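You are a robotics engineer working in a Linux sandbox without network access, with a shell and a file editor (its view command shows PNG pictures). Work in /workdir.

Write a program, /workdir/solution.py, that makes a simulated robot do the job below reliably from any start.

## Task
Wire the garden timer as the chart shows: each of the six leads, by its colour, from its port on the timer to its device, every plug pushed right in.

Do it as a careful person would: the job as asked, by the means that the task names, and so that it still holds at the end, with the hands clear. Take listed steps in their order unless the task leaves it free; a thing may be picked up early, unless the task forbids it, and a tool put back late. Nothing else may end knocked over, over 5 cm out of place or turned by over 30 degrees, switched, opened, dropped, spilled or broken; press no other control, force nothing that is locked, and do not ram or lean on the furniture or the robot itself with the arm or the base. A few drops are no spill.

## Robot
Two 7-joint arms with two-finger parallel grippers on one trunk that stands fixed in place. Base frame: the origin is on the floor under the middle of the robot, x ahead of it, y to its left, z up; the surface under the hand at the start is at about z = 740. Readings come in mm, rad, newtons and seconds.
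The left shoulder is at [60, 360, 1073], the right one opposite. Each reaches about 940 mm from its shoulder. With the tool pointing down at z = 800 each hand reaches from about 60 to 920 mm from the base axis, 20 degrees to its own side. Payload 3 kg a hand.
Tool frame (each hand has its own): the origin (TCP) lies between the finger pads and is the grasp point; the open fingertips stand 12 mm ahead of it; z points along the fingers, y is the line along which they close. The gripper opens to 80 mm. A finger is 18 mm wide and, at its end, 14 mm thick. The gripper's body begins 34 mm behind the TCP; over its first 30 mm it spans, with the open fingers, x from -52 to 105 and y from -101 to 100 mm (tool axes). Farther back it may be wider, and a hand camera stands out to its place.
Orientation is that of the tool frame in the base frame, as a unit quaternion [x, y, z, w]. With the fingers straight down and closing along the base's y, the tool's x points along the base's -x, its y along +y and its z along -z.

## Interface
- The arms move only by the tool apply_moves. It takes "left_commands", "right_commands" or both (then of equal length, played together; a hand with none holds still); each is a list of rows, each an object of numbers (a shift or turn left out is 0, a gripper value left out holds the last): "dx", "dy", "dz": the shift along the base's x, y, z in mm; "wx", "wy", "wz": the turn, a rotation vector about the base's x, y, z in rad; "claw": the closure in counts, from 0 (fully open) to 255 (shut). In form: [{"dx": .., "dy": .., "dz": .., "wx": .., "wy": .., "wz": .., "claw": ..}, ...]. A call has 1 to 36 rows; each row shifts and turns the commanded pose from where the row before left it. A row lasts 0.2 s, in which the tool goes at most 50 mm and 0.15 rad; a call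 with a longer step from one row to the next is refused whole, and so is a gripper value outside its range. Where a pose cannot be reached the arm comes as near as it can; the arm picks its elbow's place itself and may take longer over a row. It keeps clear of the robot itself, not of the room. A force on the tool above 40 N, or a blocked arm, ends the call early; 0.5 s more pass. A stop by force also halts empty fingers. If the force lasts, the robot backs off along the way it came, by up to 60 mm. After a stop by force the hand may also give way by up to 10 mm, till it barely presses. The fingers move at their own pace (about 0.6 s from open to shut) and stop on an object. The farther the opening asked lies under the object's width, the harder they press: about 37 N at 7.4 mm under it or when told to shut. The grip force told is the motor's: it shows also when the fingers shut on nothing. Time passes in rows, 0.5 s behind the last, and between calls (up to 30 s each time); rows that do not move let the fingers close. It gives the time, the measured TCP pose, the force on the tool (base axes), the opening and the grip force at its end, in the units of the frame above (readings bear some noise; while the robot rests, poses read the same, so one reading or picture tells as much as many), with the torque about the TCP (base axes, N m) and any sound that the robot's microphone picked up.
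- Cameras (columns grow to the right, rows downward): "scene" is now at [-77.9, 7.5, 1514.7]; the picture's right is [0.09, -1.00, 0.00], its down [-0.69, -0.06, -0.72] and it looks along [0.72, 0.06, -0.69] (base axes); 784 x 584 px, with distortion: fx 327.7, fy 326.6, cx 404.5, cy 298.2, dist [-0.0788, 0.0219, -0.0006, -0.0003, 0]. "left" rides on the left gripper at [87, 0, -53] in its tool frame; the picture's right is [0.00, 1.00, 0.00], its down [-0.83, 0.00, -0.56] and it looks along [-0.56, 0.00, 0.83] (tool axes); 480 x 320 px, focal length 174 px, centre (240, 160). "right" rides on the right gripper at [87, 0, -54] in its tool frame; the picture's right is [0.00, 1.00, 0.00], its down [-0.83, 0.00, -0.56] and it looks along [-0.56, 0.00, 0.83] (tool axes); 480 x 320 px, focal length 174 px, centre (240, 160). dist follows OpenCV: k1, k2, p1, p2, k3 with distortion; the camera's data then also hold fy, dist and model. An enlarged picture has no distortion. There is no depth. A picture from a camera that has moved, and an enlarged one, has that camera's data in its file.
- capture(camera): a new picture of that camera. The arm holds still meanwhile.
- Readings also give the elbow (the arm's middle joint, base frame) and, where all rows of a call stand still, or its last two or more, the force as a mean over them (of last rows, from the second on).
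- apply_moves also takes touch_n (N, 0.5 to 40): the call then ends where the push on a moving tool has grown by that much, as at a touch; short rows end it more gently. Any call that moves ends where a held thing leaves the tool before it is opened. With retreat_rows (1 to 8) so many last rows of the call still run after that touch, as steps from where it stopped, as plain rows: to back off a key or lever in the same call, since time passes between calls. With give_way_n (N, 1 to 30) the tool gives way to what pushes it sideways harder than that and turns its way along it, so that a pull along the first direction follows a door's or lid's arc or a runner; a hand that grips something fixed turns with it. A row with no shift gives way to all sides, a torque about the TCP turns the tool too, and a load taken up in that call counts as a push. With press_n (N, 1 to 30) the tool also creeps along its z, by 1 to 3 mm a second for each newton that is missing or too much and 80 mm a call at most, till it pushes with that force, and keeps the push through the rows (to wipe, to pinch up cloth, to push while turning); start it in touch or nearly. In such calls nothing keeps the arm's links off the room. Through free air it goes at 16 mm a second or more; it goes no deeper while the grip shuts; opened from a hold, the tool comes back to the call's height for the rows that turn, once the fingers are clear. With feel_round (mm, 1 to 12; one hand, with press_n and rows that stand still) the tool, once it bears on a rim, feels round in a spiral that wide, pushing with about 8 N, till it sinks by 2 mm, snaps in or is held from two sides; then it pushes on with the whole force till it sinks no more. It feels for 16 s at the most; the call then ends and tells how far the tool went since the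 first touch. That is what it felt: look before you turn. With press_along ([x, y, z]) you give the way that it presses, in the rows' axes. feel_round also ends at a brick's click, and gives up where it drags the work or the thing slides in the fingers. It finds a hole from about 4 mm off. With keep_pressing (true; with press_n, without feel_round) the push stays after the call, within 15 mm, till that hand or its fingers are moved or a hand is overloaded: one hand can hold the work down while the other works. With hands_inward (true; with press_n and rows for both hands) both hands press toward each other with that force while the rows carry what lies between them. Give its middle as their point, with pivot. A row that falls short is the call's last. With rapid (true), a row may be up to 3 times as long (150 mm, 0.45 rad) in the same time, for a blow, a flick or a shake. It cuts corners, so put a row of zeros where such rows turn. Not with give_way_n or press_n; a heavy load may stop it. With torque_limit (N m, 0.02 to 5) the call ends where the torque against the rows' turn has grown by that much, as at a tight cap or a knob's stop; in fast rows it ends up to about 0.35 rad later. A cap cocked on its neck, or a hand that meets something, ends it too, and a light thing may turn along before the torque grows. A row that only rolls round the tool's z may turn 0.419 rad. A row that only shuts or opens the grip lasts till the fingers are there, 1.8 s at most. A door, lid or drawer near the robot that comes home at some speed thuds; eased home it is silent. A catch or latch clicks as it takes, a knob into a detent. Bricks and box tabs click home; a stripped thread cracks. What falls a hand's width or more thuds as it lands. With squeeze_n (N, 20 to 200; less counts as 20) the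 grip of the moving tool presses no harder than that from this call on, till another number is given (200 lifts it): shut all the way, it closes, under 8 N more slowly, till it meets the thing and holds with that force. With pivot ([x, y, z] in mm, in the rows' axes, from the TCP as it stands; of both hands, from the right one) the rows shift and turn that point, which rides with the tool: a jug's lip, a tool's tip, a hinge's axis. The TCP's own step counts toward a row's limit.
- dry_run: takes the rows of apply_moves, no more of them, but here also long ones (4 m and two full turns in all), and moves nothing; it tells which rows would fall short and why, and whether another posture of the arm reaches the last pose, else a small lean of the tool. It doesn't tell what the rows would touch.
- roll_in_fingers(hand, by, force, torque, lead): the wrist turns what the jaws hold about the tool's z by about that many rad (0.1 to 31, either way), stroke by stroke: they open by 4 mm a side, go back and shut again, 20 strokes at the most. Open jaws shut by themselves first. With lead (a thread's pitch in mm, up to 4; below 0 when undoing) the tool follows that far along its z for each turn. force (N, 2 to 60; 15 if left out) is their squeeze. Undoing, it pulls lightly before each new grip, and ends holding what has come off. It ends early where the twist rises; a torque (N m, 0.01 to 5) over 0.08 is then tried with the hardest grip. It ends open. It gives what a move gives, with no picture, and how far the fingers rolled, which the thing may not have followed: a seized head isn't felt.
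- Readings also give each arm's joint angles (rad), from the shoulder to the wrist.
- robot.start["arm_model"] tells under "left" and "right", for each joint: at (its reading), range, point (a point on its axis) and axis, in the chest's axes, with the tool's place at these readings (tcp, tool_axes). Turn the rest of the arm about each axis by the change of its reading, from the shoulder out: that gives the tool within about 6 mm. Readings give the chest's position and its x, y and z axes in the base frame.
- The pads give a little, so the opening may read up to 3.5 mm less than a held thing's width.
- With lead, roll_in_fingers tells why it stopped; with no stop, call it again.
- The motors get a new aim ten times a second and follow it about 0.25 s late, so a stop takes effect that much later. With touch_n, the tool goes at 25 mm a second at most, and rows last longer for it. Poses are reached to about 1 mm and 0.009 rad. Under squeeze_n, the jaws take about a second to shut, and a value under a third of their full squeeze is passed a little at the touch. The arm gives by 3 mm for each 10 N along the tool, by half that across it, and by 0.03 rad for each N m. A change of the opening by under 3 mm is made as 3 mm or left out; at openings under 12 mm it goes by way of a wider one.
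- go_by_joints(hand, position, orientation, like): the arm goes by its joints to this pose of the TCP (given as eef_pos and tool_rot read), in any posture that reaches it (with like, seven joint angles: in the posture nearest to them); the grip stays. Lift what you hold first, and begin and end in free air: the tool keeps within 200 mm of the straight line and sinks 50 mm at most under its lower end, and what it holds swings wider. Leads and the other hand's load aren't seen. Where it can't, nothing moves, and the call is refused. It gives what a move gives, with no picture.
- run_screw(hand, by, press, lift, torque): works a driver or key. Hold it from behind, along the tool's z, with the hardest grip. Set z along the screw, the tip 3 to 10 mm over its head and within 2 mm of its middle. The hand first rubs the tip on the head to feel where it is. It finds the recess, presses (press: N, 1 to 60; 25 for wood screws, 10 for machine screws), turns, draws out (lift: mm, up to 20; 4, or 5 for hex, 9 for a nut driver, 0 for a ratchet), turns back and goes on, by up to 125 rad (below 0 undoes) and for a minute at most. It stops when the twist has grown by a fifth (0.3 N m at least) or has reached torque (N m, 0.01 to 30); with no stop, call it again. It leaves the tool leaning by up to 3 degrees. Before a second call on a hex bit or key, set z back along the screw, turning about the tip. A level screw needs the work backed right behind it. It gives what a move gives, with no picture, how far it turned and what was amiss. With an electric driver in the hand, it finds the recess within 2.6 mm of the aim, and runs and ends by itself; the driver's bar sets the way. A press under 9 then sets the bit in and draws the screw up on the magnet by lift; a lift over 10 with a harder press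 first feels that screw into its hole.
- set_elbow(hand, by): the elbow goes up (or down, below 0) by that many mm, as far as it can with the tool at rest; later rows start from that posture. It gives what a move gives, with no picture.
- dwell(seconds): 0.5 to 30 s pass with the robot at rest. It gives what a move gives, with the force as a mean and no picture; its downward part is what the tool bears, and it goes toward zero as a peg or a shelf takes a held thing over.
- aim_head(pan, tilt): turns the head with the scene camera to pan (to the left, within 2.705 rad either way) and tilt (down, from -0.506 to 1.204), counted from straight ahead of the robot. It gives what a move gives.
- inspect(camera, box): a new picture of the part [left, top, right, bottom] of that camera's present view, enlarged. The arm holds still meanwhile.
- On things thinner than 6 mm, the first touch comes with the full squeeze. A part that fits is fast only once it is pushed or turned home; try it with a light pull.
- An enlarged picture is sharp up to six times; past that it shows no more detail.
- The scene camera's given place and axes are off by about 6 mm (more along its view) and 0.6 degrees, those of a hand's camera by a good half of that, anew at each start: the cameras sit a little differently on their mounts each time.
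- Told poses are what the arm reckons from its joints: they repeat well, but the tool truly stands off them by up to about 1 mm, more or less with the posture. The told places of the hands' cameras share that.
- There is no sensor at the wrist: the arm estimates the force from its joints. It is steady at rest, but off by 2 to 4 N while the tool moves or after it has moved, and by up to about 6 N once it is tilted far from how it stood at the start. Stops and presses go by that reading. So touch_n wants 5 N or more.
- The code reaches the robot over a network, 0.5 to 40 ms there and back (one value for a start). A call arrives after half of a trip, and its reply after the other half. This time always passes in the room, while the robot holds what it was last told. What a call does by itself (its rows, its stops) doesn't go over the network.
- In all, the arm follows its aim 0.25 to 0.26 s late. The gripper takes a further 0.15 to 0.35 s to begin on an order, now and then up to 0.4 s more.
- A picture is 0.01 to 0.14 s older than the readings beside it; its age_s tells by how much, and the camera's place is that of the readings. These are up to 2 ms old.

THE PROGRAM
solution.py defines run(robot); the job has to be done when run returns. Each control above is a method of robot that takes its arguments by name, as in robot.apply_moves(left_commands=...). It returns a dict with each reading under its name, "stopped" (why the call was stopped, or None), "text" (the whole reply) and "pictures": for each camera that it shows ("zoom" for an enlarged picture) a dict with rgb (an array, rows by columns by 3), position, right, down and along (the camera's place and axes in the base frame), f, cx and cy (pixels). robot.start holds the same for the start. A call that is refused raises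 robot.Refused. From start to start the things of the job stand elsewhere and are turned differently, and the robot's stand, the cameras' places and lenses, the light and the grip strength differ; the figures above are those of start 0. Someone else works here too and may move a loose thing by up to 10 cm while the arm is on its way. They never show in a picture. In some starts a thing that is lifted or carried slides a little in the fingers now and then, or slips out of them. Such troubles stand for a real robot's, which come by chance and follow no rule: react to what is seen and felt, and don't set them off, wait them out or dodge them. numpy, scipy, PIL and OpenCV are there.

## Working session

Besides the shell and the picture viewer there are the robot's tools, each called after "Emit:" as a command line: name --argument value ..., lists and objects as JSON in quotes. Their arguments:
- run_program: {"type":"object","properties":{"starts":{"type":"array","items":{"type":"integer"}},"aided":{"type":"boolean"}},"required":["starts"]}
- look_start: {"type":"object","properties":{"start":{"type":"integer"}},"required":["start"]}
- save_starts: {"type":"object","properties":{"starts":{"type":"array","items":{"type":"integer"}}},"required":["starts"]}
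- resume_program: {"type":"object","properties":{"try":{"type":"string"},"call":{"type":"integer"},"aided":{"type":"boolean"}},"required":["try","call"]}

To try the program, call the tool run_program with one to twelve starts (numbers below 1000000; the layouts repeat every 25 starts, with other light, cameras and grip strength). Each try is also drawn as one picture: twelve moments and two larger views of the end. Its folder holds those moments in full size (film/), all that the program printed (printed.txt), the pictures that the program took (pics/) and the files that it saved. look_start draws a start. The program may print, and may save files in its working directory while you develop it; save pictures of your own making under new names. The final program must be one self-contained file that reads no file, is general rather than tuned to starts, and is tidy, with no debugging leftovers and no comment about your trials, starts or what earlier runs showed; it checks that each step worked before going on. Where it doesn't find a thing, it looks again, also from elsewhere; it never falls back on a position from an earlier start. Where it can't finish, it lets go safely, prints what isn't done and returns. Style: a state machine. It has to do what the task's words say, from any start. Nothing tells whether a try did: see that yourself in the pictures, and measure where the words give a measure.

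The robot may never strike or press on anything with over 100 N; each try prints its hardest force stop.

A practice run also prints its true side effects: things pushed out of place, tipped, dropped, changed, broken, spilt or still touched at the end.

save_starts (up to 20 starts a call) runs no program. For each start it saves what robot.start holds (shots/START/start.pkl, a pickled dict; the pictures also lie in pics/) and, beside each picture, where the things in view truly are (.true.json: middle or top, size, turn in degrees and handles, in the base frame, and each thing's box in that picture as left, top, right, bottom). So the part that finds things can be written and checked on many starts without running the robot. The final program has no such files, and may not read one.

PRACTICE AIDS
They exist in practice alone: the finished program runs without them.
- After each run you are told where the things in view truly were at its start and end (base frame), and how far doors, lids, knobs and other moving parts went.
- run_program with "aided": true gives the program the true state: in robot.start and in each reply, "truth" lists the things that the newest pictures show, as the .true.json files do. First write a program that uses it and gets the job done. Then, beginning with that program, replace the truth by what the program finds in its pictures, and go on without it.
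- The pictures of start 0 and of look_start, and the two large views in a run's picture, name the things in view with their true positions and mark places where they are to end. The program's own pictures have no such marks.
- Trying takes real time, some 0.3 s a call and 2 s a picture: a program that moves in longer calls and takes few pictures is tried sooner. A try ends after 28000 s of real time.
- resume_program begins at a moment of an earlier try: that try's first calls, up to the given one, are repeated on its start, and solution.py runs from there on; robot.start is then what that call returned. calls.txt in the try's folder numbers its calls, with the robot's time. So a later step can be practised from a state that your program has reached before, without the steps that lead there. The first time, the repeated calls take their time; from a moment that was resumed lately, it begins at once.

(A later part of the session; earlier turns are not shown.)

Emit:
run_program --starts '[8,30,26,27]'

```text
start 8: the program ran to its end; ended at 1289 s after 846 calls; force stops 0; side effects: none; picture: runs/029_start8/film.png
truly, at the start (base frame, mm): green lead middle [647.0, -284.0, 742.0]; green plug middle [644.0, -116.0, 746.0], turned 167.0 degrees; green plug middle [673.0, -183.0, 746.0], turned 173.0 degrees; yellow lead middle [521.0, 154.0, 732.0]; yellow plug middle [576.0, -4.0, 746.0], turned -154.0 degrees; yellow plug middle [577.0, 69.0, 746.0], turned -154.0 degrees; red lead middle [707.0, 234.0, 742.0]; red plug middle [707.0, 66.0, 746.0], turned -177.0 degrees; red plug middle [734.0, 134.0, 746.0], turned 11.0 degrees; blue lead middle [548.0, -356.0, 742.0]; blue plug middle [573.0, -190.0, 746.0], turned -13.0 degrees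; blue plug middle [590.0, -261.0, 746.0], turned -13.0 degrees; white lead middle [652.0, 166.0, 742.0]; white plug middle [624.0, 0.0, 746.0], turned 165.0 degrees; white plug middle [662.0, 62.0, 746.0], turned 176.0 degrees; black lead middle [710.0, -173.0, 742.0]
truly, at the end (base frame, mm): green lead middle [642.0, 124.0, 774.0]; green plug middle [761.0, 40.0, 787.0], turned 88.0 degrees; green plug middle [762.0, 196.0, 787.0], turned -87.0 degrees; yellow lead middle [651.0, 146.0, 767.0]; yellow plug middle [762.0, 4.0, 787.0], turned -97.0 degrees; yellow plug middle [762.0, 275.0, 787.0], turned -87.0 degrees; red lead middle [687.0, -183.0, 762.0]; red plug middle [761.0, -33.0, 786.0], turned 93.0 degrees; red plug middle [762.0, -297.0, 787.0], turned -97.0 degrees; blue lead middle [669.0, 64.0, 768.0]; blue plug middle [762.0, -68.0, 787.0], turned -92.0 degrees; blue plug middle [761.0, 119.0, 787.0], turned -98.0 degrees; white lead middle [664.0, -244.0, 764.0]; white plug middle [762.0, -104.0, 787.0], turned 92.0 degrees; white plug middle [761.0, -375.0, 786.0], turned -93.0 degrees; black lead middle [713.0, -196.0, 758.0]
All twelve plugs are seen right in.
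rounds 21 troubles 0 t 1289.3

start 30: the program ran to its end; ended at 1540 s after 964 calls; force stops 0; side effects: none; picture: runs/029_start30/film.png
truly, at the start (base frame, mm): green lead middle [662.0, -256.0, 742.0]; green plug middle [652.0, -90.0, 746.0], turned 162.0 degrees; green plug middle [681.0, -152.0, 746.0], turned -2.0 degrees; yellow lead middle [581.0, 206.0, 742.0]; yellow plug middle [568.0, 38.0, 746.0], turned 172.0 degrees; yellow plug middle [601.0, 103.0, 746.0], turned 175.0 degrees; red lead middle [661.0, 183.0, 747.0]; red plug middle [728.0, 34.0, 746.0], turned -151.0 degrees; red plug middle [724.0, 107.0, 746.0], turned 32.0 degrees; blue lead middle [605.0, -330.0, 742.0]; blue plug middle [569.0, -163.0, 746.0], turned 17.0 degrees; blue plug middle [606.0, -233.0, 746.0], turned 16.0 degrees; white lead middle [682.0, 292.0, 742.0]; white plug middle [647.0, 128.0, 746.0], turned 173.0 degrees; white plug middle [688.0, 189.0, 746.0], turned 172.0 degrees; black lead middle [700.0, -168.0, 742.0]
truly, at the end (base frame, mm): green lead middle [647.0, 178.0, 762.0]; green plug middle [762.0, 90.0, 787.0], turned 90.0 degrees; green plug middle [762.0, 247.0, 787.0], turned 90.0 degrees; yellow lead middle [661.0, 183.0, 770.0]; yellow plug middle [762.0, 325.0, 787.0], turned 93.0 degrees; yellow plug middle [761.0, 54.0, 787.0], turned -94.0 degrees; red lead middle [686.0, -124.0, 766.0]; red plug middle [761.0, 17.0, 787.0], turned 101.0 degrees; red plug middle [762.0, -247.0, 787.0], turned 92.0 degrees; blue lead middle [651.0, 98.0, 767.0]; blue plug middle [762.0, -18.0, 787.0], turned 89.0 degrees; blue plug middle [762.0, 169.0, 787.0], turned -81.0 degrees; white lead middle [657.0, -182.0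, 769.0]; white plug middle [762.0, -54.0, 787.0], turned 91.0 degrees; white plug middle [761.0, -324.0, 787.0], turned 87.0 degrees; black lead middle [647.0, -126.0, 761.0]
All twelve plugs are seen right in.
rounds 24 troubles 0 t 1539.8

start 26: the program ran to its end; ended at 1256 s after 873 calls; force stops 0; side effects: none; picture: runs/029_start26/film.png
truly, at the start (base frame, mm): green lead middle [622.0, -255.0, 745.0]; green plug middle [606.0, -91.0, 746.0], turned 21.0 degrees; green plug middle [646.0, -152.0, 746.0], turned -175.0 degrees; yellow lead middle [623.0, 128.0, 745.0]; yellow plug middle [570.0, -33.0, 746.0], turned 166.0 degrees; yellow plug middle [616.0, 27.0, 746.0], turned 170.0 degrees; red lead middle [659.0, 115.0, 744.0]; red plug middle [720.0, -39.0, 746.0], turned -156.0 degrees; red plug middle [721.0, 29.0, 746.0], turned -159.0 degrees; blue lead middle [588.0, -344.0, 744.0]; blue plug middle [582.0, -178.0, 746.0], turned -9.0 degrees; blue plug middle [618.0, -241.0, 746.0], turned -3.0 degrees; white lead middle [660.0, 109.0, 744.0]; white plug middle [643.0, -58.0, 746.0], turned 6.0 degrees; white plug middle [676.0, 9.0, 746.0], turned -6.0 degrees; black lead middle [637.0, -341.0, 742.0]
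truly, at the end (base frame, mm): green lead middle [637.0, 47.0, 757.0]; green plug middle [762.0, 147.0, 787.0], turned -87.0 degrees; green plug middle [762.0, -10.0, 787.0], turned 83.0 degrees; yellow lead middle [684.0, 79.0, 772.0]; yellow plug middle [762.0, 225.0, 787.0], turned -87.0 degrees; yellow plug middle [762.0, -46.0, 787.0], turned 86.0 degrees; red lead middle [669.0, -227.0, 764.0]; red plug middle [762.0, -82.0, 787.0], turned 91.0 degrees; red plug middle [762.0, -347.0, 787.0], turned 92.0 degrees; blue lead middle [640.0, -49.0, 760.0]; blue plug middle [761.0, 69.0, 787.0], turned -88.0 degrees; blue plug middle [762.0, -118.0, 787.0], turned -82.0 degrees; white lead middle [651.0, -288.0, 768.0]; white plug middle [762.0, -154.0, 787.0], turned 93.0 degrees; white plug middle [762.0, -425.0, 787.0], turned -90.0 degrees; black lead middle [646.0, -276.0, 759.0]
take: the fingers stand 0.0 mm apart on the yellow lead
All twelve plugs are seen right in.
rounds 21 troubles 1 t 1256.4

start 27: the program ran to its end; ended at 1325 s after 839 calls; force stops 0; side effects: none; picture: runs/029_start27/film.png
truly, at the start (base frame, mm): green lead middle [615.0, -331.0, 743.0]; green plug middle [641.0, -163.0, 746.0], turned -8.0 degrees; green plug middle [655.0, -239.0, 746.0], turned -8.0 degrees; yellow lead middle [593.0, 140.0, 742.0]; yellow plug middle [586.0, -28.0, 746.0], turned 175.0 degrees; yellow plug middle [616.0, 38.0, 746.0], turned 178.0 degrees; red lead middle [707.0, 185.0, 742.0]; red plug middle [724.0, 17.0, 746.0], turned -170.0 degrees; red plug middle [743.0, 89.0, 746.0], turned 18.0 degrees; blue lead middle [571.0, -354.0, 743.0]; blue plug middle [555.0, -189.0, 746.0], turned 3.0 degrees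; blue plug middle [574.0, -250.0, 746.0], turned 13.0 degrees; white lead middle [646.0, 196.0, 742.0]; white plug middle [665.0, 29.0, 746.0], turned 63.0 degrees; white plug middle [685.0, 99.0, 746.0], turned -176.0 degrees; black lead middle [732.0, -311.0, 742.0]
truly, at the end (base frame, mm): green lead middle [641.0, 80.0, 769.0]; green plug middle [762.0, -10.0, 787.0], turned 89.0 degrees; green plug middle [762.0, 147.0, 787.0], turned -89.0 degrees; yellow lead middle [649.0, 101.0, 760.0]; yellow plug middle [762.0, -46.0, 787.0], turned -103.0 degrees; yellow plug middle [762.0, 225.0, 787.0], turned -109.0 degrees; red lead middle [662.0, -226.0, 769.0]; red plug middle [761.0, -83.0, 787.0], turned 92.0 degrees; red plug middle [762.0, -347.0, 787.0], turned 91.0 degrees; blue lead middle [652.0, -6.0, 768.0]; blue plug middle [762.0, -118.0, 787.0], turned 89.0 degrees; blue plug middle [762.0, 69.0, 787.0], turned -89.0 degrees; white lead middle [658.0, -285.0, 774.0]; white plug middle [762.0, -155.0, 787.0], turned 92.0 degrees; white plug middle [761.0, -424.0, 787.0], turned -94.0 degrees; black lead middle [647.0, -280.0, 758.0]
All twelve plugs are seen right in.
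rounds 21 troubles 0 t 1325.2
```

```bash
cd /workdir && dev/brief.sh 029_start8 029_start26 | cut -c1-150; ls runs/029_start8/film
```

```text
== 029_start8

#36 R1 in 0  red->None left 6.7/1.7 BEND [-83,386,12,11,0,0] ~1.7B lay_out
#63 R2 in 0  red->ZONE 3 left 2.5/0.8 direct [-89,462,14,32,16,0] ~0.8d P(-1.1,22)0.99/-0.9 H(4.8,31)
#105 R3 in 1 red18:-2.4 red->ROSES left 3.2/3.2 RELAY [-130,410,14,79,16,0] ~3.2R lay_down
#133 R4 in 1 red18:-1.4 red->ROSES right 0.9/0.9 direct [-62,139,14,-5,16,0] ~0.9d P(-1.6,21)0.98/-2.7 H(4.3,31)
#177 R5 in 2 red-247:-2.3 yellow->HEDGE left 2.8/2.4 direct [-213,117,14,-53,16,0] ~0.7d P(-1.7,22)1.00/-0.8 H(5.0,33)
#222 R6 in 3 yel325:-1.6 yellow->ZONE 2 right 0.7/0.7 direct [-205,52,14,-52,16,0] ~0.7d P(-1.1,22)0.98/-0.5 H(2.2,30)
#265 R7 in 4 yel54:-2.0 blue->None right 7.2/2.2 BEND [-216,-373,12,83,0,0] ~2.2B lay_out
#295 R8 in 4  blue->ZONE 4 right 2.4/0.7 direct [-120,-424,14,83,16,0] ~0.7d P(-1.4,24)0.98/-2.1 H(4.9,30)
#340 R9 in 5 red18:-2.2 blu-18:-2.8 blue->BEANS right 1.2/1.2 direct [-146,-350,14,-86,22,0] ~1.2d P(-1.3,26)0.92/1.6 H(3.7,34)
#388 R10 in 6 blu169:-1.6 red18:-1.5 blu-18:-1.7 black->24 V right 13.2/1.8 direct [-116,33,14,101,0,-7] ~1.7d P(-1.4,21)0.66/1.1 H(3.1,32)
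#433 R11 in 7 bla-169:-2.5 black->POWER right 39.0/39.0 direct [-90,-25,16,102,0,-12] ~39.1d lay_down
#464 R12 in 7  black->POWER right 1.2/1.2 direct [-178,-55,14,113,16,0] ~0.7d P(-1.3,23)0.30/1.4 H(4.6,31)
#509 R13 in 8 bla-90:-2.2 green->None right 6.9/1.9 BEND [-146,-342,12,160,0,0] ~1.9B lay_out
#543 R14 in 8  green->ZONE 1 right 2.7/0.8 direct [-82,-454,14,-32,16,0] ~0.8d P(-1.4,22)0.99/-1.3 H(4.9,31)
#591 R15 in 9 gre90:0.78/-2.4 green->LAWN right 3.2/3.2 RELAY [-140,-329,14,-93,16,0] ~3.2R lay_down
#623 R16 in 9  green->LAWN left 0.8/0.8 direct [-164,-28,14,-30,16,0] ~0.8d P(-1.7,24)0.99/-1.5 H(4.7,32)
#669 R17 in 10 gre247:-1.7 white->None left 8.4/3.4 BEND [-116,321,12,-11,0,0] ~4.2B lay_out
#703 R18 in 10  white->RAIN left 2.8/0.9 direct [-90,474,14,6,16,0] ~0.8d P(-0.8,25)0.88/3.2 H(4.1,32)
#751 R19 in 11 whi-54:0.59/-1.5 white->SENSOR left 3.2/3.2 RELAY [-147,346,14,78,16,0] ~3.2R lay_down
#783 R20 in 11  white->SENSOR right 0.8/0.8 direct [-156,24,13,-2,15,0] ~0.8d P(-1.0,21)0.81/1.6 H(4.7,33)
#830 R21 in 12 whi-54:0.66/-2.3 whi-325:-2.2 
== 029_start26

#36 R1 in 0  green->ZONE 1 right 1.0/0.7 direct [-130,-57,14,94,16,0] ~0.7d P(-1.3,22)0.98/-2.0 H(0.2,32)
#79 R2 in 1 gre90:-2.8 green->LAWN right 3.2/3.2 RELAY [-174,8,14,82,16,0] ~3.2R lay_down
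#106 R3 in 1  green->LAWN left 0.9/0.9 direct [-144,-19,14,25,16,0] ~0.9d P(-1.5,23)0.99/-1.1 H(-0.1,31)
#152 R4 in 2 gre247:-2.7 blue->ZONE 4 right 0.9/0.7 direct [-158,-143,14,85,16,0] ~0.7d P(-1.3,24)0.99/-0.5 H(-0.1,34)
#198 R5 in 3 blu-18:-2.2 blue->BEANS right 0.7/0.7 direct [-208,-59,14,36,16,0] ~0.7d P(-1.6,26)0.99/0.2 H(0.4,32)
#247 R6 in 4 blu169:-2.0 black->24 V right 2.0/2.0 direct [-78,-161,16,67,0,-12] ~2.0d P(-1.1,23)0.82/0.5 H(-1.4,31)
#294 R7 in 5 bla-169:-2.6 black->POWER right 2.2/2.2 direct [-62,-73,15,28,8,-7] ~2.4d lay_down
#324 R8 in 5  black->POWER right 0.8/0.8 direct [-110,-56,14,6,16,0] ~0.8d P(-1.6,23)0.29/2.6 H(-0.1,32)
#371 R9 in 6 bla-90:-2.3 red->None left 8.8/3.8 BEND [-173,287,12,-98,0,0] ~3.3B lay_out
#403 R10 in 6  red->ZONE 3 left 2.5/0.8 direct [-74,455,14,33,16,0] ~0.8d P(-1.6,22)0.98/-1.6 H(-0.3,32)
#453 R11 in 7 red18:-2.4 red->ROSES left 3.3/3.3 RELAY [-134,411,14,77,16,0] ~3.2R lay_down
#483 R12 in 7  red->ROSES right 0.9/0.9 direct [-200,292,14,74,16,0] ~0.9d P(-1.2,23)0.99/-1.2 H(0.0,31)
#533 R13 in 8 red-247:-2.3 yellow->None left 8.7/3.7 BEND [-145,392,12,-182,0,0] ~3.6B !take:the fingers stand 0.0 mm apart on the yellow lead
#560 R14 in 8  yellow->None left 7.3/2.3 BEND [-158,376,12,-122,0,0] ~2.3B lay_out
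#592 R15 in 8 gre90:-2.0 yellow->HEDGE left 2.2/0.9 direct [-59,475,14,2,16,0] ~0.8d P(-1.7,21)0.99/-1.5 H(-0.6,35)
#642 R16 in 9 yel325:-2.3 yellow->ZONE 2 left 0.7/0.7 direct [-107,499,14,44,16,0] ~0.7d P(-1.4,23)0.99/0.1 H(-0.4,33)
#691 R17 in 10 yel54:-2.0 white->None left 6.8/1.8 BEND [-167,361,12,0,0,0] ~1.8B lay_out
#724 R18 in 10  white->RAIN left 5.1/3.2 RELAY [-92,475,14,20,16,0] ~3.2R lay_down
#756 R19 in 10  white->RAIN right 2.5/0.9 direct [-151,289,14,-11,16,0] ~0.9d P(-1.5,25)0.70/1.4 H(-0.1,32)
#806 R20 in 11 whi-54:-1.9 white->SENSOR right 1.0/1.0 direct [-157,332,14,87,22,0] ~1.0d P(-1.7,23)0.67/-2.2 H(0.2,31)
#857 R21 in 12 whi-325:-2.3 
00_0s.png
01_35s.png
02_92s.png
03_138s.png
04_201s.png
05_285s.png
06_443s.png
07_626s.png
08_772s.png
09_909s.png
10_1125s.png
11_1289s.png
```

View /workdir/runs/029_start8/film.png

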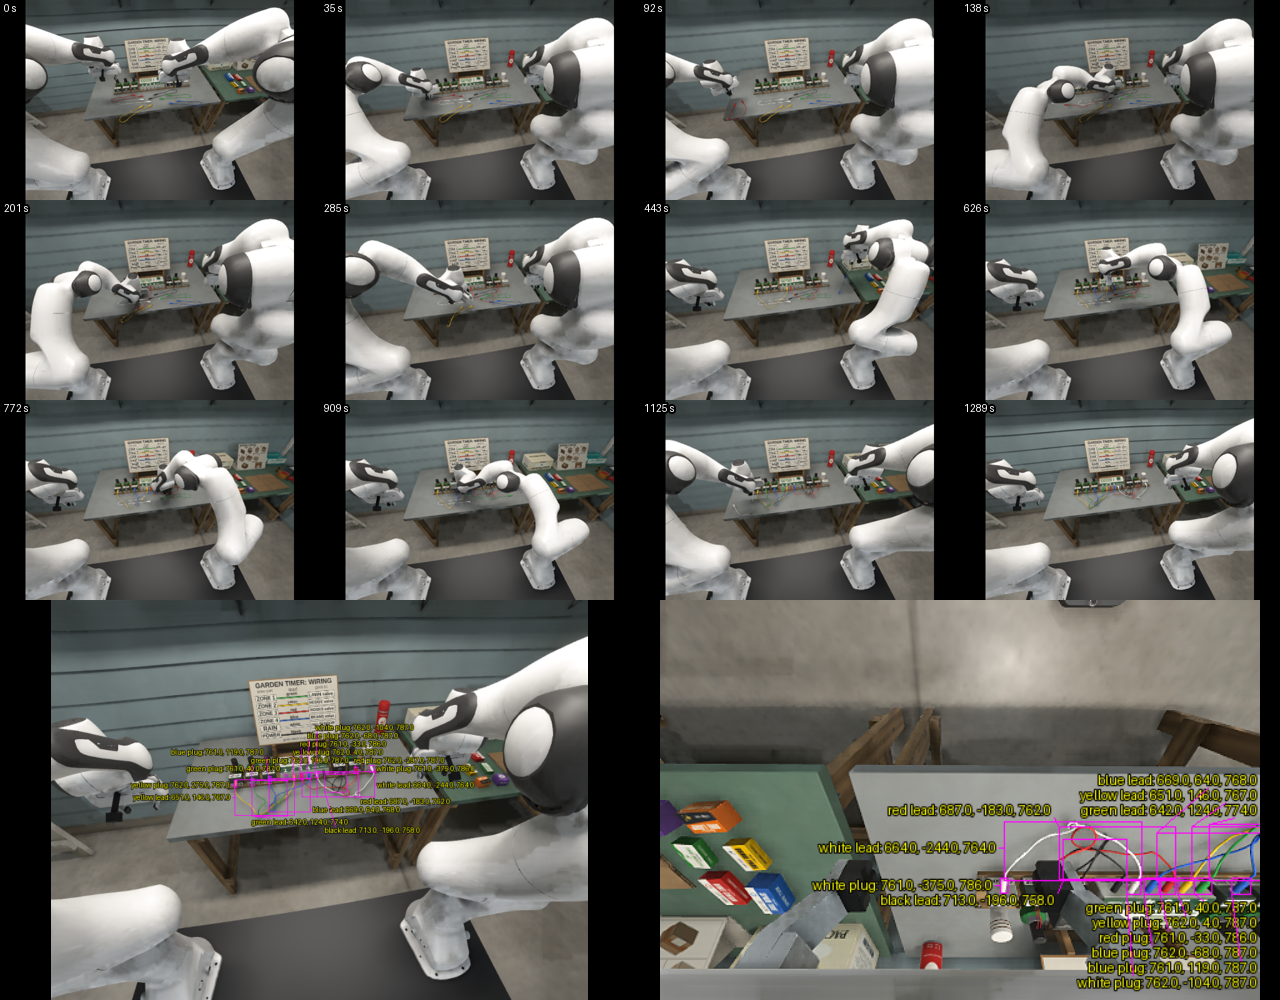

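```bash
cd /workdir/dev && python3 - <<'E'
import cv2,numpy as np
d='/workdir/runs/029_start8/'
a=cv2.imread(d+'top11.jpg');b=cv2.imread(d+'map11.png');c=cv2.imread(d+'near11.jpg')
W=1200
f=lambda i:cv2.resize(i,(W,int(i.shape[0]*W/i.shape[1])))
cv2.imwrite('v/a.png',np.vstack([f(a),f(b),f(c)]))
E
```

```text
(no output)
```

View /workdir/dev/v/a.png

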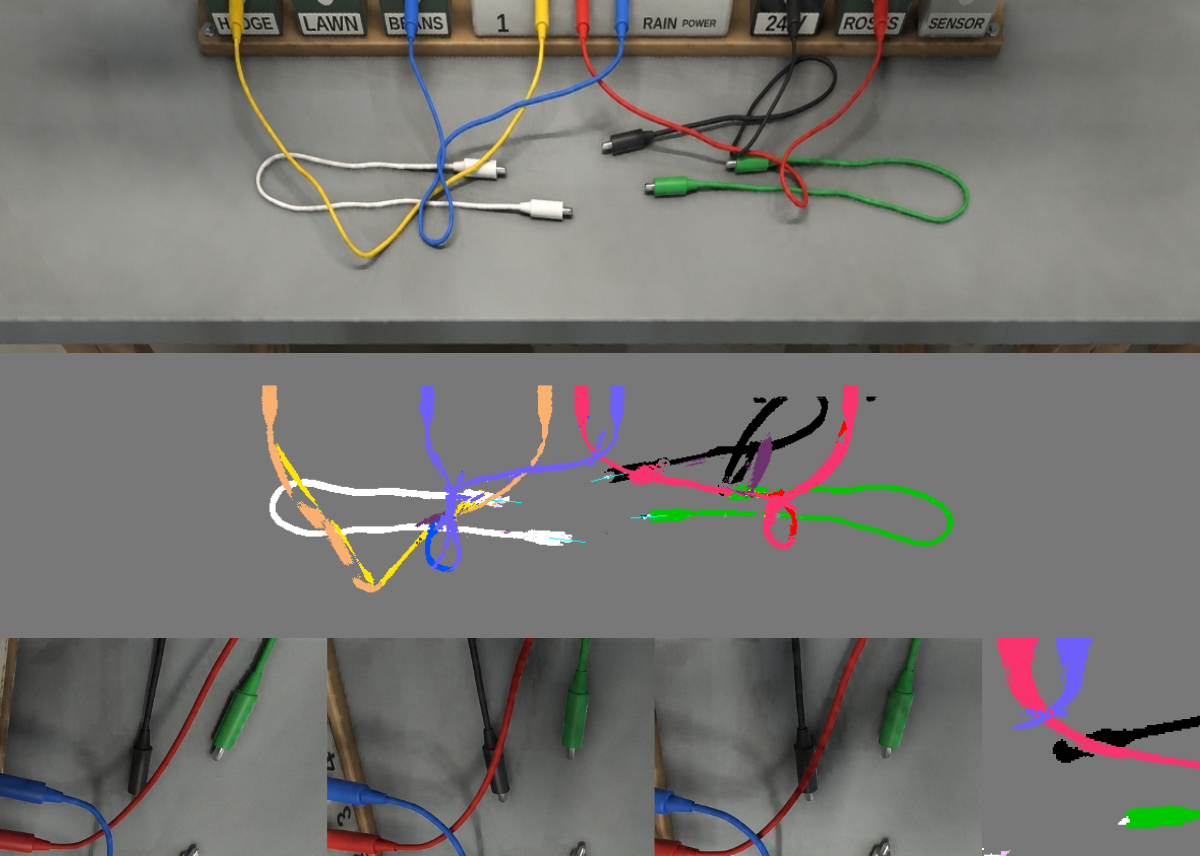

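Emit:
run_program --starts '[25,28,29,31,32,34,35,36]'

```text
start 25: the program ran to its end; ended at 1469 s after 926 calls; force stops 0; side effects: none; picture: runs/030_start25/film.png
truly, at the start (base frame, mm): green lead middle [658.0, -194.0, 742.0]; green plug middle [641.0, -27.0, 746.0], turned 174.0 degrees; green plug middle [677.0, -91.0, 746.0], turned -162.0 degrees; yellow lead middle [657.0, 251.0, 742.0]; yellow plug middle [638.0, 84.0, 746.0], turned 172.0 degrees; yellow plug middle [673.0, 148.0, 746.0], turned 175.0 degrees; red lead middle [720.0, 340.0, 742.0]; red plug middle [706.0, 173.0, 746.0], turned 177.0 degrees; red plug middle [739.0, 238.0, 746.0], turned 5.0 degrees; blue lead middle [593.0, -221.0, 742.0]; blue plug middle [569.0, -56.0, 746.0], turned 47.0 degrees; blue plug middle [606.0, -119.0, 746.0], turned 129.0 degrees; white lead middle [557.0, 270.0, 742.0]; white plug middle [596.0, 107.0, 746.0], turned -167.0 degrees; white plug middle [607.0, 179.0, 746.0], turned -165.0 degrees; black lead middle [697.0, -103.0, 746.0]
truly, at the end (base frame, mm): green lead middle [640.0, 271.0, 771.0]; green plug middle [762.0, 190.0, 787.0], turned 90.0 degrees; green plug middle [762.0, 347.0, 787.0], turned -90.0 degrees; yellow lead middle [656.0, 280.0, 770.0]; yellow plug middle [762.0, 425.0, 787.0], turned 91.0 degrees; yellow plug middle [762.0, 154.0, 787.0], turned -91.0 degrees; red lead middle [659.0, -23.0, 769.0]; red plug middle [762.0, 118.0, 787.0], turned 92.0 degrees; red plug middle [762.0, -147.0, 787.0], turned -91.0 degrees; blue lead middle [664.0, 208.0, 759.0]; blue plug middle [761.0, 82.0, 787.0], turned 89.0 degrees; blue plug middle [762.0, 269.0, 787.0], turned 90.0 degrees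; white lead middle [645.0, -87.0, 772.0]; white plug middle [762.0, -225.0, 787.0], turned -94.0 degrees; white plug middle [761.0, 46.0, 787.0], turned -111.0 degrees; black lead middle [637.0, -57.0, 771.0]
All twelve plugs are seen right in.
rounds 23 troubles 0 t 1469.2

start 28: the program ran to its end; ended at 1596 s after 1002 calls; force stops 1, the hardest at 40 N; side effects: none; picture: runs/030_start28/film.png
truly, at the start (base frame, mm): green lead middle [709.0, -293.0, 742.0]; green plug middle [680.0, -128.0, 746.0], turned 175.0 degrees; green plug middle [719.0, -189.0, 746.0], turned -178.0 degrees; yellow lead middle [539.0, 286.0, 740.0]; yellow plug middle [593.0, 127.0, 746.0], turned -155.0 degrees; yellow plug middle [596.0, 200.0, 746.0], turned -155.0 degrees; red lead middle [667.0, 252.0, 744.0]; red plug middle [708.0, 97.0, 746.0], turned -171.0 degrees; red plug middle [728.0, 167.0, 746.0], turned 13.0 degrees; blue lead middle [556.0, -245.0, 742.0]; blue plug middle [608.0, -86.0, 746.0], turned -23.0 degrees; blue plug middle [613.0, -159.0, 746.0], turned -21.0 degrees; white lead middle [684.0, 270.0, 742.0]; white plug middle [651.0, 106.0, 746.0], turned 171.0 degrees; white plug middle [691.0, 167.0, 746.0], turned 145.0 degrees; black lead middle [682.0, -145.0, 743.0]
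truly, at the end (base frame, mm): green lead middle [646.0, 181.0, 764.0]; green plug middle [762.0, 90.0, 787.0], turned -89.0 degrees; green plug middle [762.0, 247.0, 787.0], turned 100.0 degrees; yellow lead middle [709.0, 186.0, 773.0]; yellow plug middle [761.0, 54.0, 787.0], turned 97.0 degrees; yellow plug middle [762.0, 324.0, 787.0], turned 95.0 degrees; red lead middle [657.0, -102.0, 767.0]; red plug middle [761.0, 18.0, 787.0], turned 105.0 degrees; red plug middle [762.0, -247.0, 787.0], turned -98.0 degrees; blue lead middle [660.0, 57.0, 766.0]; blue plug middle [762.0, 168.0, 787.0], turned -90.0 degrees; blue plug middle [762.0, -18.0, 787.0], turned -96.0 degrees; white lead middle [683.0, -212.0, 774.0]; white plug middle [762.0, -54.0, 787.0], turned -92.0 degrees; white plug middle [762.0, -325.0, 787.0], turned 90.0 degrees; black lead middle [674.0, -163.0, 781.0]
approach: the yellow plug isn't seen where it was
All twelve plugs are seen right in.
rounds 26 troubles 1 t 1595.9

start 29: the program ran to its end; ended at 2020 s after 1295 calls; force stops 0; side effects: none; picture: runs/030_start29/film.png
truly, at the start (base frame, mm): green lead middle [679.0, -238.0, 747.0]; green plug middle [631.0, -73.0, 746.0], turned -163.0 degrees; green plug middle [666.0, -147.0, 746.0], turned -175.0 degrees; yellow lead middle [602.0, 232.0, 742.0]; yellow plug middle [590.0, 64.0, 746.0], turned 174.0 degrees; yellow plug middle [622.0, 129.0, 746.0], turned 176.0 degrees; red lead middle [711.0, 159.0, 742.0]; red plug middle [687.0, -7.0, 746.0], turned 173.0 degrees; red plug middle [724.0, 56.0, 746.0], turned 1.0 degrees; blue lead middle [569.0, -258.0, 742.0]; blue plug middle [551.0, -91.0, 746.0], turned 10.0 degrees; blue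 plug middle [585.0, -155.0, 746.0], turned 152.0 degrees; white lead middle [644.0, 232.0, 742.0]; white plug middle [645.0, 64.0, 746.0], turned -168.0 degrees; white plug middle [657.0, 136.0, 746.0], turned -165.0 degrees; black lead middle [705.0, -255.0, 742.0]
truly, at the end (base frame, mm): green lead middle [697.0, 174.0, 769.0]; green plug middle [762.0, 196.0, 787.0], turned -89.0 degrees; green plug middle [761.0, 40.0, 787.0], turned -94.0 degrees; yellow lead middle [686.0, 116.0, 771.0]; yellow plug middle [762.0, 274.0, 787.0], turned 92.0 degrees; yellow plug middle [761.0, 3.0, 786.0], turned -96.0 degrees; red lead middle [672.0, -161.0, 761.0]; red plug middle [761.0, -33.0, 787.0], turned 92.0 degrees; red plug middle [762.0, -297.0, 787.0], turned -97.0 degrees; blue lead middle [644.0, -1.0, 754.0]; blue plug middle [761.0, 118.0, 786.0], turned -80.0 degrees; blue plug middle [762.0, -68.0, 787.0], turned 28.0 degrees; white lead middle [689.0, -250.0, 782.0]; white plug middle [761.0, -104.0, 787.0], turned 93.0 degrees; white plug middle [761.0, -375.0, 786.0], turned -91.0 degrees; black lead middle [640.0, -199.0, 765.0]
take: the fingers met something beside the green lead
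take: the fingers met something beside the green lead
take: the fingers met something beside the green lead
take: the fingers met something beside the green lead
haul_in: the green lead was held up
approach: the white plug isn't seen where it was
approach: the white plug isn't seen where it was
All twelve plugs are seen right in.
rounds 36 troubles 7 t 2019.6

start 31: the program ran to its end; ended at 1397 s after 870 calls; force stops 0; side effects: none; picture: runs/030_start31/film.png
truly, at the start (base frame, mm): green lead middle [665.0, -236.0, 744.0]; green plug middle [621.0, -73.0, 746.0], turned 12.0 degrees; green plug middle [665.0, -134.0, 746.0], turned 8.0 degrees; yellow lead middle [539.0, 200.0, 742.0]; yellow plug middle [567.0, 35.0, 746.0], turned -166.0 degrees; yellow plug middle [582.0, 106.0, 746.0], turned -166.0 degrees; red lead middle [718.0, 215.0, 742.0]; red plug middle [718.0, 47.0, 746.0], turned -178.0 degrees; red plug middle [745.0, 115.0, 746.0], turned 10.0 degrees; blue lead middle [579.0, -313.0, 742.0]; blue plug middle [578.0, -145.0, 746.0], turned 5.0 degrees; blue plug middle [606.0, -212.0, 746.0], turned 146.0 degrees; white lead middle [632.0, 183.0, 742.0]; white plug middle [658.0, 17.0, 746.0], turned -169.0 degrees; white plug middle [674.0, 88.0, 746.0], turned -170.0 degrees; black lead middle [695.0, -314.0, 742.0]
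truly, at the end (base frame, mm): green lead middle [642.0, 124.0, 769.0]; green plug middle [762.0, 40.0, 787.0], turned 89.0 degrees; green plug middle [762.0, 197.0, 787.0], turned 97.0 degrees; yellow lead middle [647.0, 147.0, 762.0]; yellow plug middle [762.0, 4.0, 787.0], turned -95.0 degrees; yellow plug middle [762.0, 275.0, 787.0], turned -91.0 degrees; red lead middle [672.0, -167.0, 767.0]; red plug middle [762.0, -32.0, 787.0], turned 93.0 degrees; red plug middle [761.0, -297.0, 786.0], turned -92.0 degrees; blue lead middle [663.0, 56.0, 759.0]; blue plug middle [762.0, -68.0, 787.0], turned 89.0 degrees; blue plug middle [762.0, 119.0, 787.0], turned 87.0 degrees; white lead middle [659.0, -224.0, 768.0]; white plug middle [761.0, -104.0, 787.0], turned 92.0 degrees; white plug middle [761.0, -374.0, 787.0], turned 85.0 degrees; black lead middle [649.0, -163.0, 761.0]
take: the fingers stand 0.0 mm apart on the green lead
All twelve plugs are seen right in.
rounds 22 troubles 1 t 1397.0

start 32: the program ran to its end; ended at 1488 s after 934 calls; force stops 0; side effects: none; picture: runs/030_start32/film.png
truly, at the start (base frame, mm): green lead middle [652.0, -214.0, 742.0]; green plug middle [620.0, -49.0, 746.0], turned 177.0 degrees; green plug middle [660.0, -110.0, 746.0], turned -177.0 degrees; yellow lead middle [603.0, 282.0, 742.0]; yellow plug middle [575.0, 116.0, 746.0], turned 166.0 degrees; yellow plug middle [613.0, 178.0, 746.0], turned 176.0 degrees; red lead middle [697.0, 243.0, 743.0]; red plug middle [724.0, 87.0, 746.0], turned 26.0 degrees; red plug middle [742.0, 139.0, 746.0], turned -178.0 degrees; blue lead middle [572.0, -232.0, 742.0]; blue plug middle [574.0, -64.0, 746.0], turned 4.0 degrees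; blue plug middle [600.0, -132.0, 746.0], turned 145.0 degrees; white lead middle [656.0, 192.0, 743.0]; white plug middle [653.0, 17.0, 746.0], turned -180.0 degrees; white plug middle [683.0, 101.0, 746.0], turned -179.0 degrees; black lead middle [710.0, -252.0, 742.0]
truly, at the end (base frame, mm): green lead middle [645.0, 170.0, 775.0]; green plug middle [761.0, 90.0, 787.0], turned 89.0 degrees; green plug middle [762.0, 247.0, 787.0], turned 90.0 degrees; yellow lead middle [659.0, 179.0, 770.0]; yellow plug middle [762.0, 325.0, 787.0], turned 92.0 degrees; yellow plug middle [761.0, 54.0, 787.0], turned -94.0 degrees; red lead middle [661.0, -117.0, 766.0]; red plug middle [761.0, 17.0, 787.0], turned 91.0 degrees; red plug middle [762.0, -247.0, 787.0], turned 89.0 degrees; blue lead middle [663.0, 102.0, 759.0]; blue plug middle [761.0, -18.0, 787.0], turned 88.0 degrees; blue plug middle [762.0, 169.0, 787.0], turned -85.0 degrees; white lead middle [682.0, -206.0, 776.0]; white plug middle [762.0, -325.0, 787.0], turned -91.0 degrees; white plug middle [761.0, -55.0, 787.0], turned -92.0 degrees; black lead middle [652.0, -98.0, 762.0]
All twelve plugs are seen right in.
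rounds 23 troubles 0 t 1488.2

start 34: the program ran to its end; ended at 1452 s after 908 calls; force stops 0; side effects: none; picture: runs/030_start34/film.png
truly, at the start (base frame, mm): green lead middle [619.0, -195.0, 742.0]; green plug middle [646.0, -29.0, 746.0], turned 156.0 degrees; green plug middle [662.0, -100.0, 746.0], turned 163.0 degrees; yellow lead middle [598.0, 314.0, 744.0]; yellow plug middle [595.0, 146.0, 746.0], turned -175.0 degrees; yellow plug middle [618.0, 212.0, 746.0], turned -174.0 degrees; red lead middle [716.0, 222.0, 742.0]; red plug middle [718.0, 55.0, 746.0], turned -178.0 degrees; red plug middle [745.0, 123.0, 746.0], turned 10.0 degrees; blue lead middle [539.0, -248.0, 742.0]; blue plug middle [562.0, -82.0, 746.0], turned -13.0 degrees; blue plug middle [580.0, -152.0, 746.0], turned -13.0 degrees; white lead middle [634.0, 310.0, 742.0]; white plug middle [662.0, 147.0, 746.0], turned 9.0 degrees; white plug middle [675.0, 215.0, 746.0], turned -172.0 degrees; black lead middle [680.0, -213.0, 742.0]
truly, at the end (base frame, mm): green lead middle [642.0, 174.0, 769.0]; green plug middle [761.0, 90.0, 787.0], turned 89.0 degrees; green plug middle [762.0, 247.0, 788.0], turned -98.0 degrees; yellow lead middle [665.0, 179.0, 767.0]; yellow plug middle [762.0, 325.0, 787.0], turned 91.0 degrees; yellow plug middle [762.0, 54.0, 787.0], turned 93.0 degrees; red lead middle [665.0, -121.0, 765.0]; red plug middle [761.0, 17.0, 787.0], turned 92.0 degrees; red plug middle [762.0, -247.0, 787.0], turned 91.0 degrees; blue lead middle [654.0, 94.0, 759.0]; blue plug middle [762.0, -18.0, 787.0], turned 82.0 degrees; blue plug middle [762.0, 168.0, 787.0], turned -67.0 degrees; white lead middle [657.0, -177.0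, 769.0]; white plug middle [762.0, -55.0, 787.0], turned 92.0 degrees; white plug middle [762.0, -325.0, 787.0], turned -91.0 degrees; black lead middle [642.0, -121.0, 767.0]
All twelve plugs are seen right in.
rounds 23 troubles 0 t 1451.8

start 35: the program ran to its end; ended at 1362 s after 907 calls; force stops 0; side effects: none; picture: runs/030_start35/film.png
truly, at the start (base frame, mm): green lead middle [641.0, -215.0, 742.0]; green plug middle [641.0, -42.0, 746.0], turned 173.0 degrees; green plug middle [656.0, -121.0, 746.0], turned 177.0 degrees; yellow lead middle [574.0, 302.0, 742.0]; yellow plug middle [550.0, 136.0, 746.0], turned 177.0 degrees; yellow plug middle [587.0, 199.0, 746.0], turned -180.0 degrees; red lead middle [684.0, 240.0, 742.0]; red plug middle [713.0, 74.0, 746.0], turned -167.0 degrees; red plug middle [728.0, 146.0, 746.0], turned 23.0 degrees; blue lead middle [594.0, -138.0, 742.0]; blue plug middle [573.0, 28.0, 746.0], turned 44.0 degrees; blue plug middle [608.0, -36.0, 746.0], turned 128.0 degrees; white lead middle [630.0, 208.0, 742.0]; white plug middle [648.0, 41.0, 746.0], turned 148.0 degrees; white plug middle [668.0, 112.0, 746.0], turned -173.0 degrees; black lead middle [737.0, -175.0, 748.0]
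truly, at the end (base frame, mm): green lead middle [639.0, 217.0, 770.0]; green plug middle [761.0, 140.0, 787.0], turned 89.0 degrees; green plug middle [762.0, 296.0, 787.0], turned -89.0 degrees; yellow lead middle [648.0, 251.0, 761.0]; yellow plug middle [761.0, 104.0, 787.0], turned -100.0 degrees; yellow plug middle [762.0, 375.0, 787.0], turned -103.0 degrees; red lead middle [653.0, -81.0, 764.0]; red plug middle [761.0, 67.0, 786.0], turned 82.0 degrees; red plug middle [762.0, -197.0, 787.0], turned 89.0 degrees; blue lead middle [660.0, 153.0, 761.0]; blue plug middle [762.0, 32.0, 787.0], turned 89.0 degrees; blue plug middle [762.0, 218.0, 787.0], turned 86.0 degrees; white lead middle [666.0, -143.0, 767.0]; white plug middle [761.0, -4.0, 787.0], turned 75.0 degrees; white plug middle [762.0, -275.0, 787.0], turned -90.0 degrees; black lead middle [636.0, -96.0, 758.0]
lay_out: the fingers stand 0.7 mm apart on the white lead
All twelve plugs are seen right in.
rounds 23 troubles 1 t 1361.7

start 36: the program ran to its end; ended at 1366 s after 850 calls; force stops 0; side effects: none; picture: runs/030_start36/film.png
truly, at the start (base frame, mm): green lead middle [646.0, -384.0, 743.0]; green plug middle [636.0, -214.0, 746.0], turned 2.0 degrees; green plug middle [667.0, -286.0, 746.0], turned -5.0 degrees; yellow lead middle [524.0, 131.0, 733.0]; yellow plug middle [555.0, -33.0, 746.0], turned -165.0 degrees; yellow plug middle [570.0, 41.0, 746.0], turned -162.0 degrees; red lead middle [680.0, 25.0, 742.0]; red plug middle [625.0, -133.0, 746.0], turned 161.0 degrees; red plug middle [673.0, -78.0, 746.0], turned -12.0 degrees; blue lead middle [619.0, -400.0, 743.0]; blue plug middle [565.0, -237.0, 746.0], turned 19.0 degrees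; blue plug middle [612.0, -302.0, 746.0], turned -163.0 degrees; white lead middle [578.0, 108.0, 742.0]; white plug middle [620.0, -54.0, 746.0], turned 29.0 degrees; white plug middle [630.0, 18.0, 746.0], turned -165.0 degrees; black lead middle [713.0, -330.0, 742.0]
truly, at the end (base frame, mm): green lead middle [637.0, 72.0, 766.0]; green plug middle [762.0, 146.0, 787.0], turned 92.0 degrees; green plug middle [761.0, -10.0, 787.0], turned 89.0 degrees; yellow lead middle [667.0, 81.0, 761.0]; yellow plug middle [762.0, 225.0, 787.0], turned -90.0 degrees; yellow plug middle [762.0, -46.0, 787.0], turned -98.0 degrees; red lead middle [664.0, -225.0, 763.0]; red plug middle [761.0, -83.0, 786.0], turned 91.0 degrees; red plug middle [762.0, -347.0, 787.0], turned 90.0 degrees; blue lead middle [670.0, -6.0, 769.0]; blue plug middle [762.0, 69.0, 787.0], turned -92.0 degrees; blue plug middle [761.0, -118.0, 787.0], turned 82.0 degrees; white lead middle [668.0, -266.0, 764.0]; white plug middle [761.0, -154.0, 787.0], turned 90.0 degrees; white plug middle [761.0, -425.0, 786.0], turned 90.0 degrees; black lead middle [658.0, -186.0, 763.0]
All twelve plugs are seen right in.
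rounds 21 troubles 0 t 1366.1
```

```bash
cd /workdir && dev/brief.sh 030_start29 | cut -c1-170; grep -B3 -A2 'stopped:' runs/030_start28/log.txt | cut -c1-220; dev/brief.sh 030_start28 030_start31 030_start35 | grep -B1 -A2 '!' | cut -c1-170
```

```text
== 030_start29

#36 R1 in 0  blue->ZONE 4 right 0.8/0.7 direct [-191,-110,14,91,16,0] ~0.7d P(-2.1,23)0.99/-0.4 H(3.6,31)
#78 R2 in 1 blu-18:-1.2 blue->BEANS right 0.8/0.8 direct [-238,-32,14,57,22,0] ~0.8d lay_down
#105 R3 in 1  blue->BEANS left 0.8/0.8 direct [-155,43,14,13,16,0] ~0.8d P(-3.2,23)0.98/-0.3 H(-0.3,33)
#151 R4 in 2 blu169:-2.8 red->None left 6.9/1.9 BEND [-61,314,12,-2,0,0] ~1.9B lay_out
#182 R5 in 2  red->ZONE 3 left 2.5/0.8 direct [-94,461,14,28,16,0] ~0.8d P(-1.6,23)0.99/-0.2 H(-0.3,32)
#227 R6 in 3 red18:-1.4 red->ROSES left 3.2/3.2 RELAY [-150,413,14,83,16,0] ~3.2R lay_down
#257 R7 in 3  red->ROSES right 4.3/4.3 direct [-141,40,14,-4,16,0] ~3.7d lay_down
#285 R8 in 3  red->ROSES right 0.8/0.8 direct [-84,62,14,-14,16,0] ~0.8d P(-1.3,24)0.99/-0.5 H(-1.4,32)
#331 R9 in 4 red-247:-1.4 yellow->None left 6.7/1.7 BEND [-180,391,12,7,0,0] ~1.7B lay_out
#362 R10 in 4  yellow->HEDGE left 2.0/0.8 direct [-87,459,14,35,16,0] ~0.8d P(-2.8,21)0.98/-0.1 H(-0.5,33)
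#408 R11 in 5 yel325:-2.3 yellow->ZONE 2 left 1.3/1.3 direct [-108,530,14,2,16,0] ~0.7d P(-1.5,23)0.99/0.1 H(0.1,31)
#456 R12 in 6 yel54:0.84/-2.6 red18:0.85/-2.2 blu-18:0.47/-2.0 green->None right 8.9/3.9 BEND [-60,-291,12,18,0,0] ~3.5B lay_out
#488 R13 in 6 blu169:-2.0 blu-18:0.58/-2.6 green->ZONE 1 right 6.7/4.8 direct [-125,-472,14,1,16,0] ~0.7d P(-1.7,22)0.98/0.3 H(-1.7,35)
#538 R14 in 7 gre90:-2.5 blu-18:0.48/-2.2 green->LAWN right 3.4/3.4 RELAY [-131,-321,14,-81,16,0] ~3.2R lay_down
#569 R15 in 7 blu-18:0.55/-2.7 green->LAWN left 3.2/3.2 direct [-163,18,14,11,16,0] ~2.2d !take:the fingers met something beside the green lead
#594 R16 in 7 blu-18:0.4/0.6 green->LAWN left 8.2/4.2 direct [-163,16,14,9,16,0] ~1.9d !take:the fingers met something beside the green lead
#619 R17 in 7 blu-18:0.78/-2.9 green->LAWN right 11.9/5.9 CABLE [-195,1,12,69,0,0] ~6.4C !take:the fingers met something beside the green lead
#644 R18 in 7 blu-18:0.57/-3.0 green->LAWN left 14.3/6.3 direct [-158,9,14,-0,16,0] ~1.5d !take:the fingers met something beside the green lead
#669 R19 in 7 blu-18:0.37/2.2 green->LAWN right 14.3/8.3 CABLE [-173,-52,44,114,0,0] ~2.8C lay_out
#698 R20 in 7 blu-18:0.68/-3.1 green->LAWN left 25.1/16.6 CABLE [-118,82,12,-204,0,0] ~10.5C haul_in !haul_in:the green lead was held up
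#728 R21 in 7 yel325:-1.4 blu169:-1.2 yel54:0.12/7.0 blu-18:0.38/3.7 green->LAWN left 0.8/0.8 direct [-124,18,14,30,16,0] ~0.8d P(-1.9,25)0.64/-0.6 H(-0.2,34)
#776 R22 in 8 gre247:-2.4 yel54:0.26/6.3 blu-18:0.6/-2.7 black->None right 7.1/2.1 BEND [-88,-310,13,-17,8,0] ~2.1B lay_out
#807 R23 in 8 yel54:0.26/6.2 black->24 V right 2.3/0.8 direct [-88,-461,14,-32,16,0] ~0.8d lay_down
#837 R24 in 8 yel54:0.25/5.9 blu-18:0.58/-2.9 black->POWER right 4.2/2.5 direct [-119,-535,14,-1,16,0] ~0.8d lay_down
#867 R25 in 8 yel54:0.21/6.2 blu-18:0.39/1.1 black->POWER right 2.9/2.3 direct [-100,-408,14,-1,16,0] ~0.8d P(-1.9,23)0.32/-0.5 H(-0.7,32)
#916 R26 in 9 yel54:0.23/6.2 blu-18:0.41/0.3 bla-90:-1.5 black->24 V right 2.0/2.0 direct [-67,-418,16,-47,0,12] ~2.1d lay_down
#947 R27 in 9 yel325:-2.1 yel54:0.22/5.7 blu-18:0.46/-2.7 black->24 V right 0.7/0.7 direct [-111,-417,14,-46,16,0] ~0.7d P(-1.6,24)0.20/-0.5 H(-1.4,32)
#996 R28 in 10 yel54:0.27/5.4 bla-169:-1.4 white->None left 7.1/2.1 BEND [-127,384,12,-0,0,0] ~2.1B lay_out
#1029 R29 in 10 gre90:0.41/-2.1 yel54:0.23/6.4 blu-18:0.37/4.3 white->RAIN left 2.8/0.9 direct [-90,475,14,24,22,0] ~0.9d P(-1.9,26)0.80/1.9 H(0.8,33)
#1080 R30 in 11 yel54:0.28/4.3 blu-18:0.58/-2.7 whi-54:-3.4 white->SENSOR left 5.2/5.2 RELAY [-147,314,14,-83,16,0] ~5.6R lay_down
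#1112 R31 in 11 gre247:-3.3 blu169:-2.3 gre90:-3.2 yel54:-2.3 white->SENSOR right 15.6/7.1 CABLE [-169,53,12,126,0,0] ~7.1C haul_in
#1143 R32 in 11 blu-18:-3.5 white->SENSOR left 6.7/6.7 RELAY [-108,55,22,-116,11,7] !approach:the white plug isn't seen where it was
#1166 R33 in 11  white->SENSOR left 10.6/6.6 RELAY [-103,56,17,-119,7,12] !approach:the white plug isn't seen where it was
#1189 R34 in 11  white->SENSOR left 12.4/3.9 CABLE [-138,61,12,12,0,0] ~3.9C lay_out
#1221 R35 in 11  white->SENSOR right 12.1/12.1 direct [-143,-133,16,162,8,0] ~4.0d P(3.7,23)0.89/10.9 P(-1.7,21)0.84/6.3 H(-1.5,30)
#1279 R36 in 12 whi-325:-0.9 
#381 t616 10s survey R11 in 4 yel325:0.99/-1.7 yel54:1.00/-1.1 red18:1.00/-1.5 red-247:1.00/-2.1 | gre(-58,-190,6 h94 0.78) gre(-97,-128,6 h95 0.69) blu(-163,-158,6 h67 0.99) blu(-168,-85,6 h67 0.68) whi(-162,174,9 h-101
#394 t616 0s choose blue->None right cost 7.7/2.7 BEND [-249.8, -344.5, 12.0, 18.9, 0.0, 0.0] cover gre<bla2,red1 blu<red2 bla<gre1,red2 
#394 t626 5s approach blue->None right cost 10.7/3.0 BEND [-245.0, -342.9, 12.0, 24.9, 0.0, 0.0] 
      stopped: stopped in row 20 (right hand): the force on the tool passed its limit at 40 N (the readin
#400 t634 6s take [-245.2, -343.0, 13.9, 25.1, -0.0, 0.0] gap 2.3 F [0.3, -1.5, 3.5]  
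#404 t641 14s draw_out [-200.9, -463.1, 104.4, 25.1, -0.0, 0.0] gap 2.3 F [-0.5, 0.4, 1.0]  
#208 R6 in 2 red-247:-2.4 yellow->None left 9.0/4.0 BEND [-251,349,12,-69,0,0] ~4.0B lay_out
#238 R7 in 2  yellow->HEDGE left 5.8/3.5 direct [-113,482,26,9,29,0] !approach:the yellow plug isn't seen where it was
#258 R8 in 2  yellow->HEDGE left 8.0/2.0 CABLE [-152,483,12,2,0,0] ~2.0C lay_out
#285 R9 in 2  yellow->HEDGE left 2.4/1.3 direct [-145,382,14,-0,9,0] ~1.0d P(-1.2,23)0.99/-0.7 H(-1.1,31)
--
#341 R9 in 5 blu-18:-1.9 blue->BEANS right 0.8/0.8 direct [-136,-407,14,-80,22,0] ~0.8d P(-2.1,24)0.92/0.1 H(2.8,33)
#388 R10 in 6 blu169:-2.2 green->None right 8.1/3.1 BEND [-119,-236,12,90,0,0] ~2.9B !take:the fingers stand 0.0 mm apart on the green lead
#414 R11 in 6  black->None right 6.8/1.8 BEND [-111,-366,12,152,0,0] ~1.8B lay_out
#446 R12 in 6  black->24 V right 2.3/0.8 direct [-85,-466,14,-33,16,0] ~0.8d P(-1.7,25)0.17/2.3 H(3.3,32)
--
#494 R13 in 7  blue->BEANS left 0.8/0.8 direct [-180,-36,14,-50,16,0] ~0.8d P(-1.6,26)0.98/1.0 H(4.8,31)
#540 R14 in 8 blu169:0.83/-2.3 white->None left 7.9/2.9 BEND [-180,232,12,-91,0,0] ~2.7B lay_out !lay_out:the fingers stand 0.7 mm apart on the white lead
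#574 R15 in 8  white->RAIN left 3.8/1.9 direct [-53,485,14,7,16,0] ~0.8d P(-1.1,22)0.86/6.6 H(3.4,32)
#622 R16 in 9 whi-54:-1.9 white->SENSOR left 3.8/3.8 RELAY [-113,358,15,69,8,-7] ~3.7R lay_down
```

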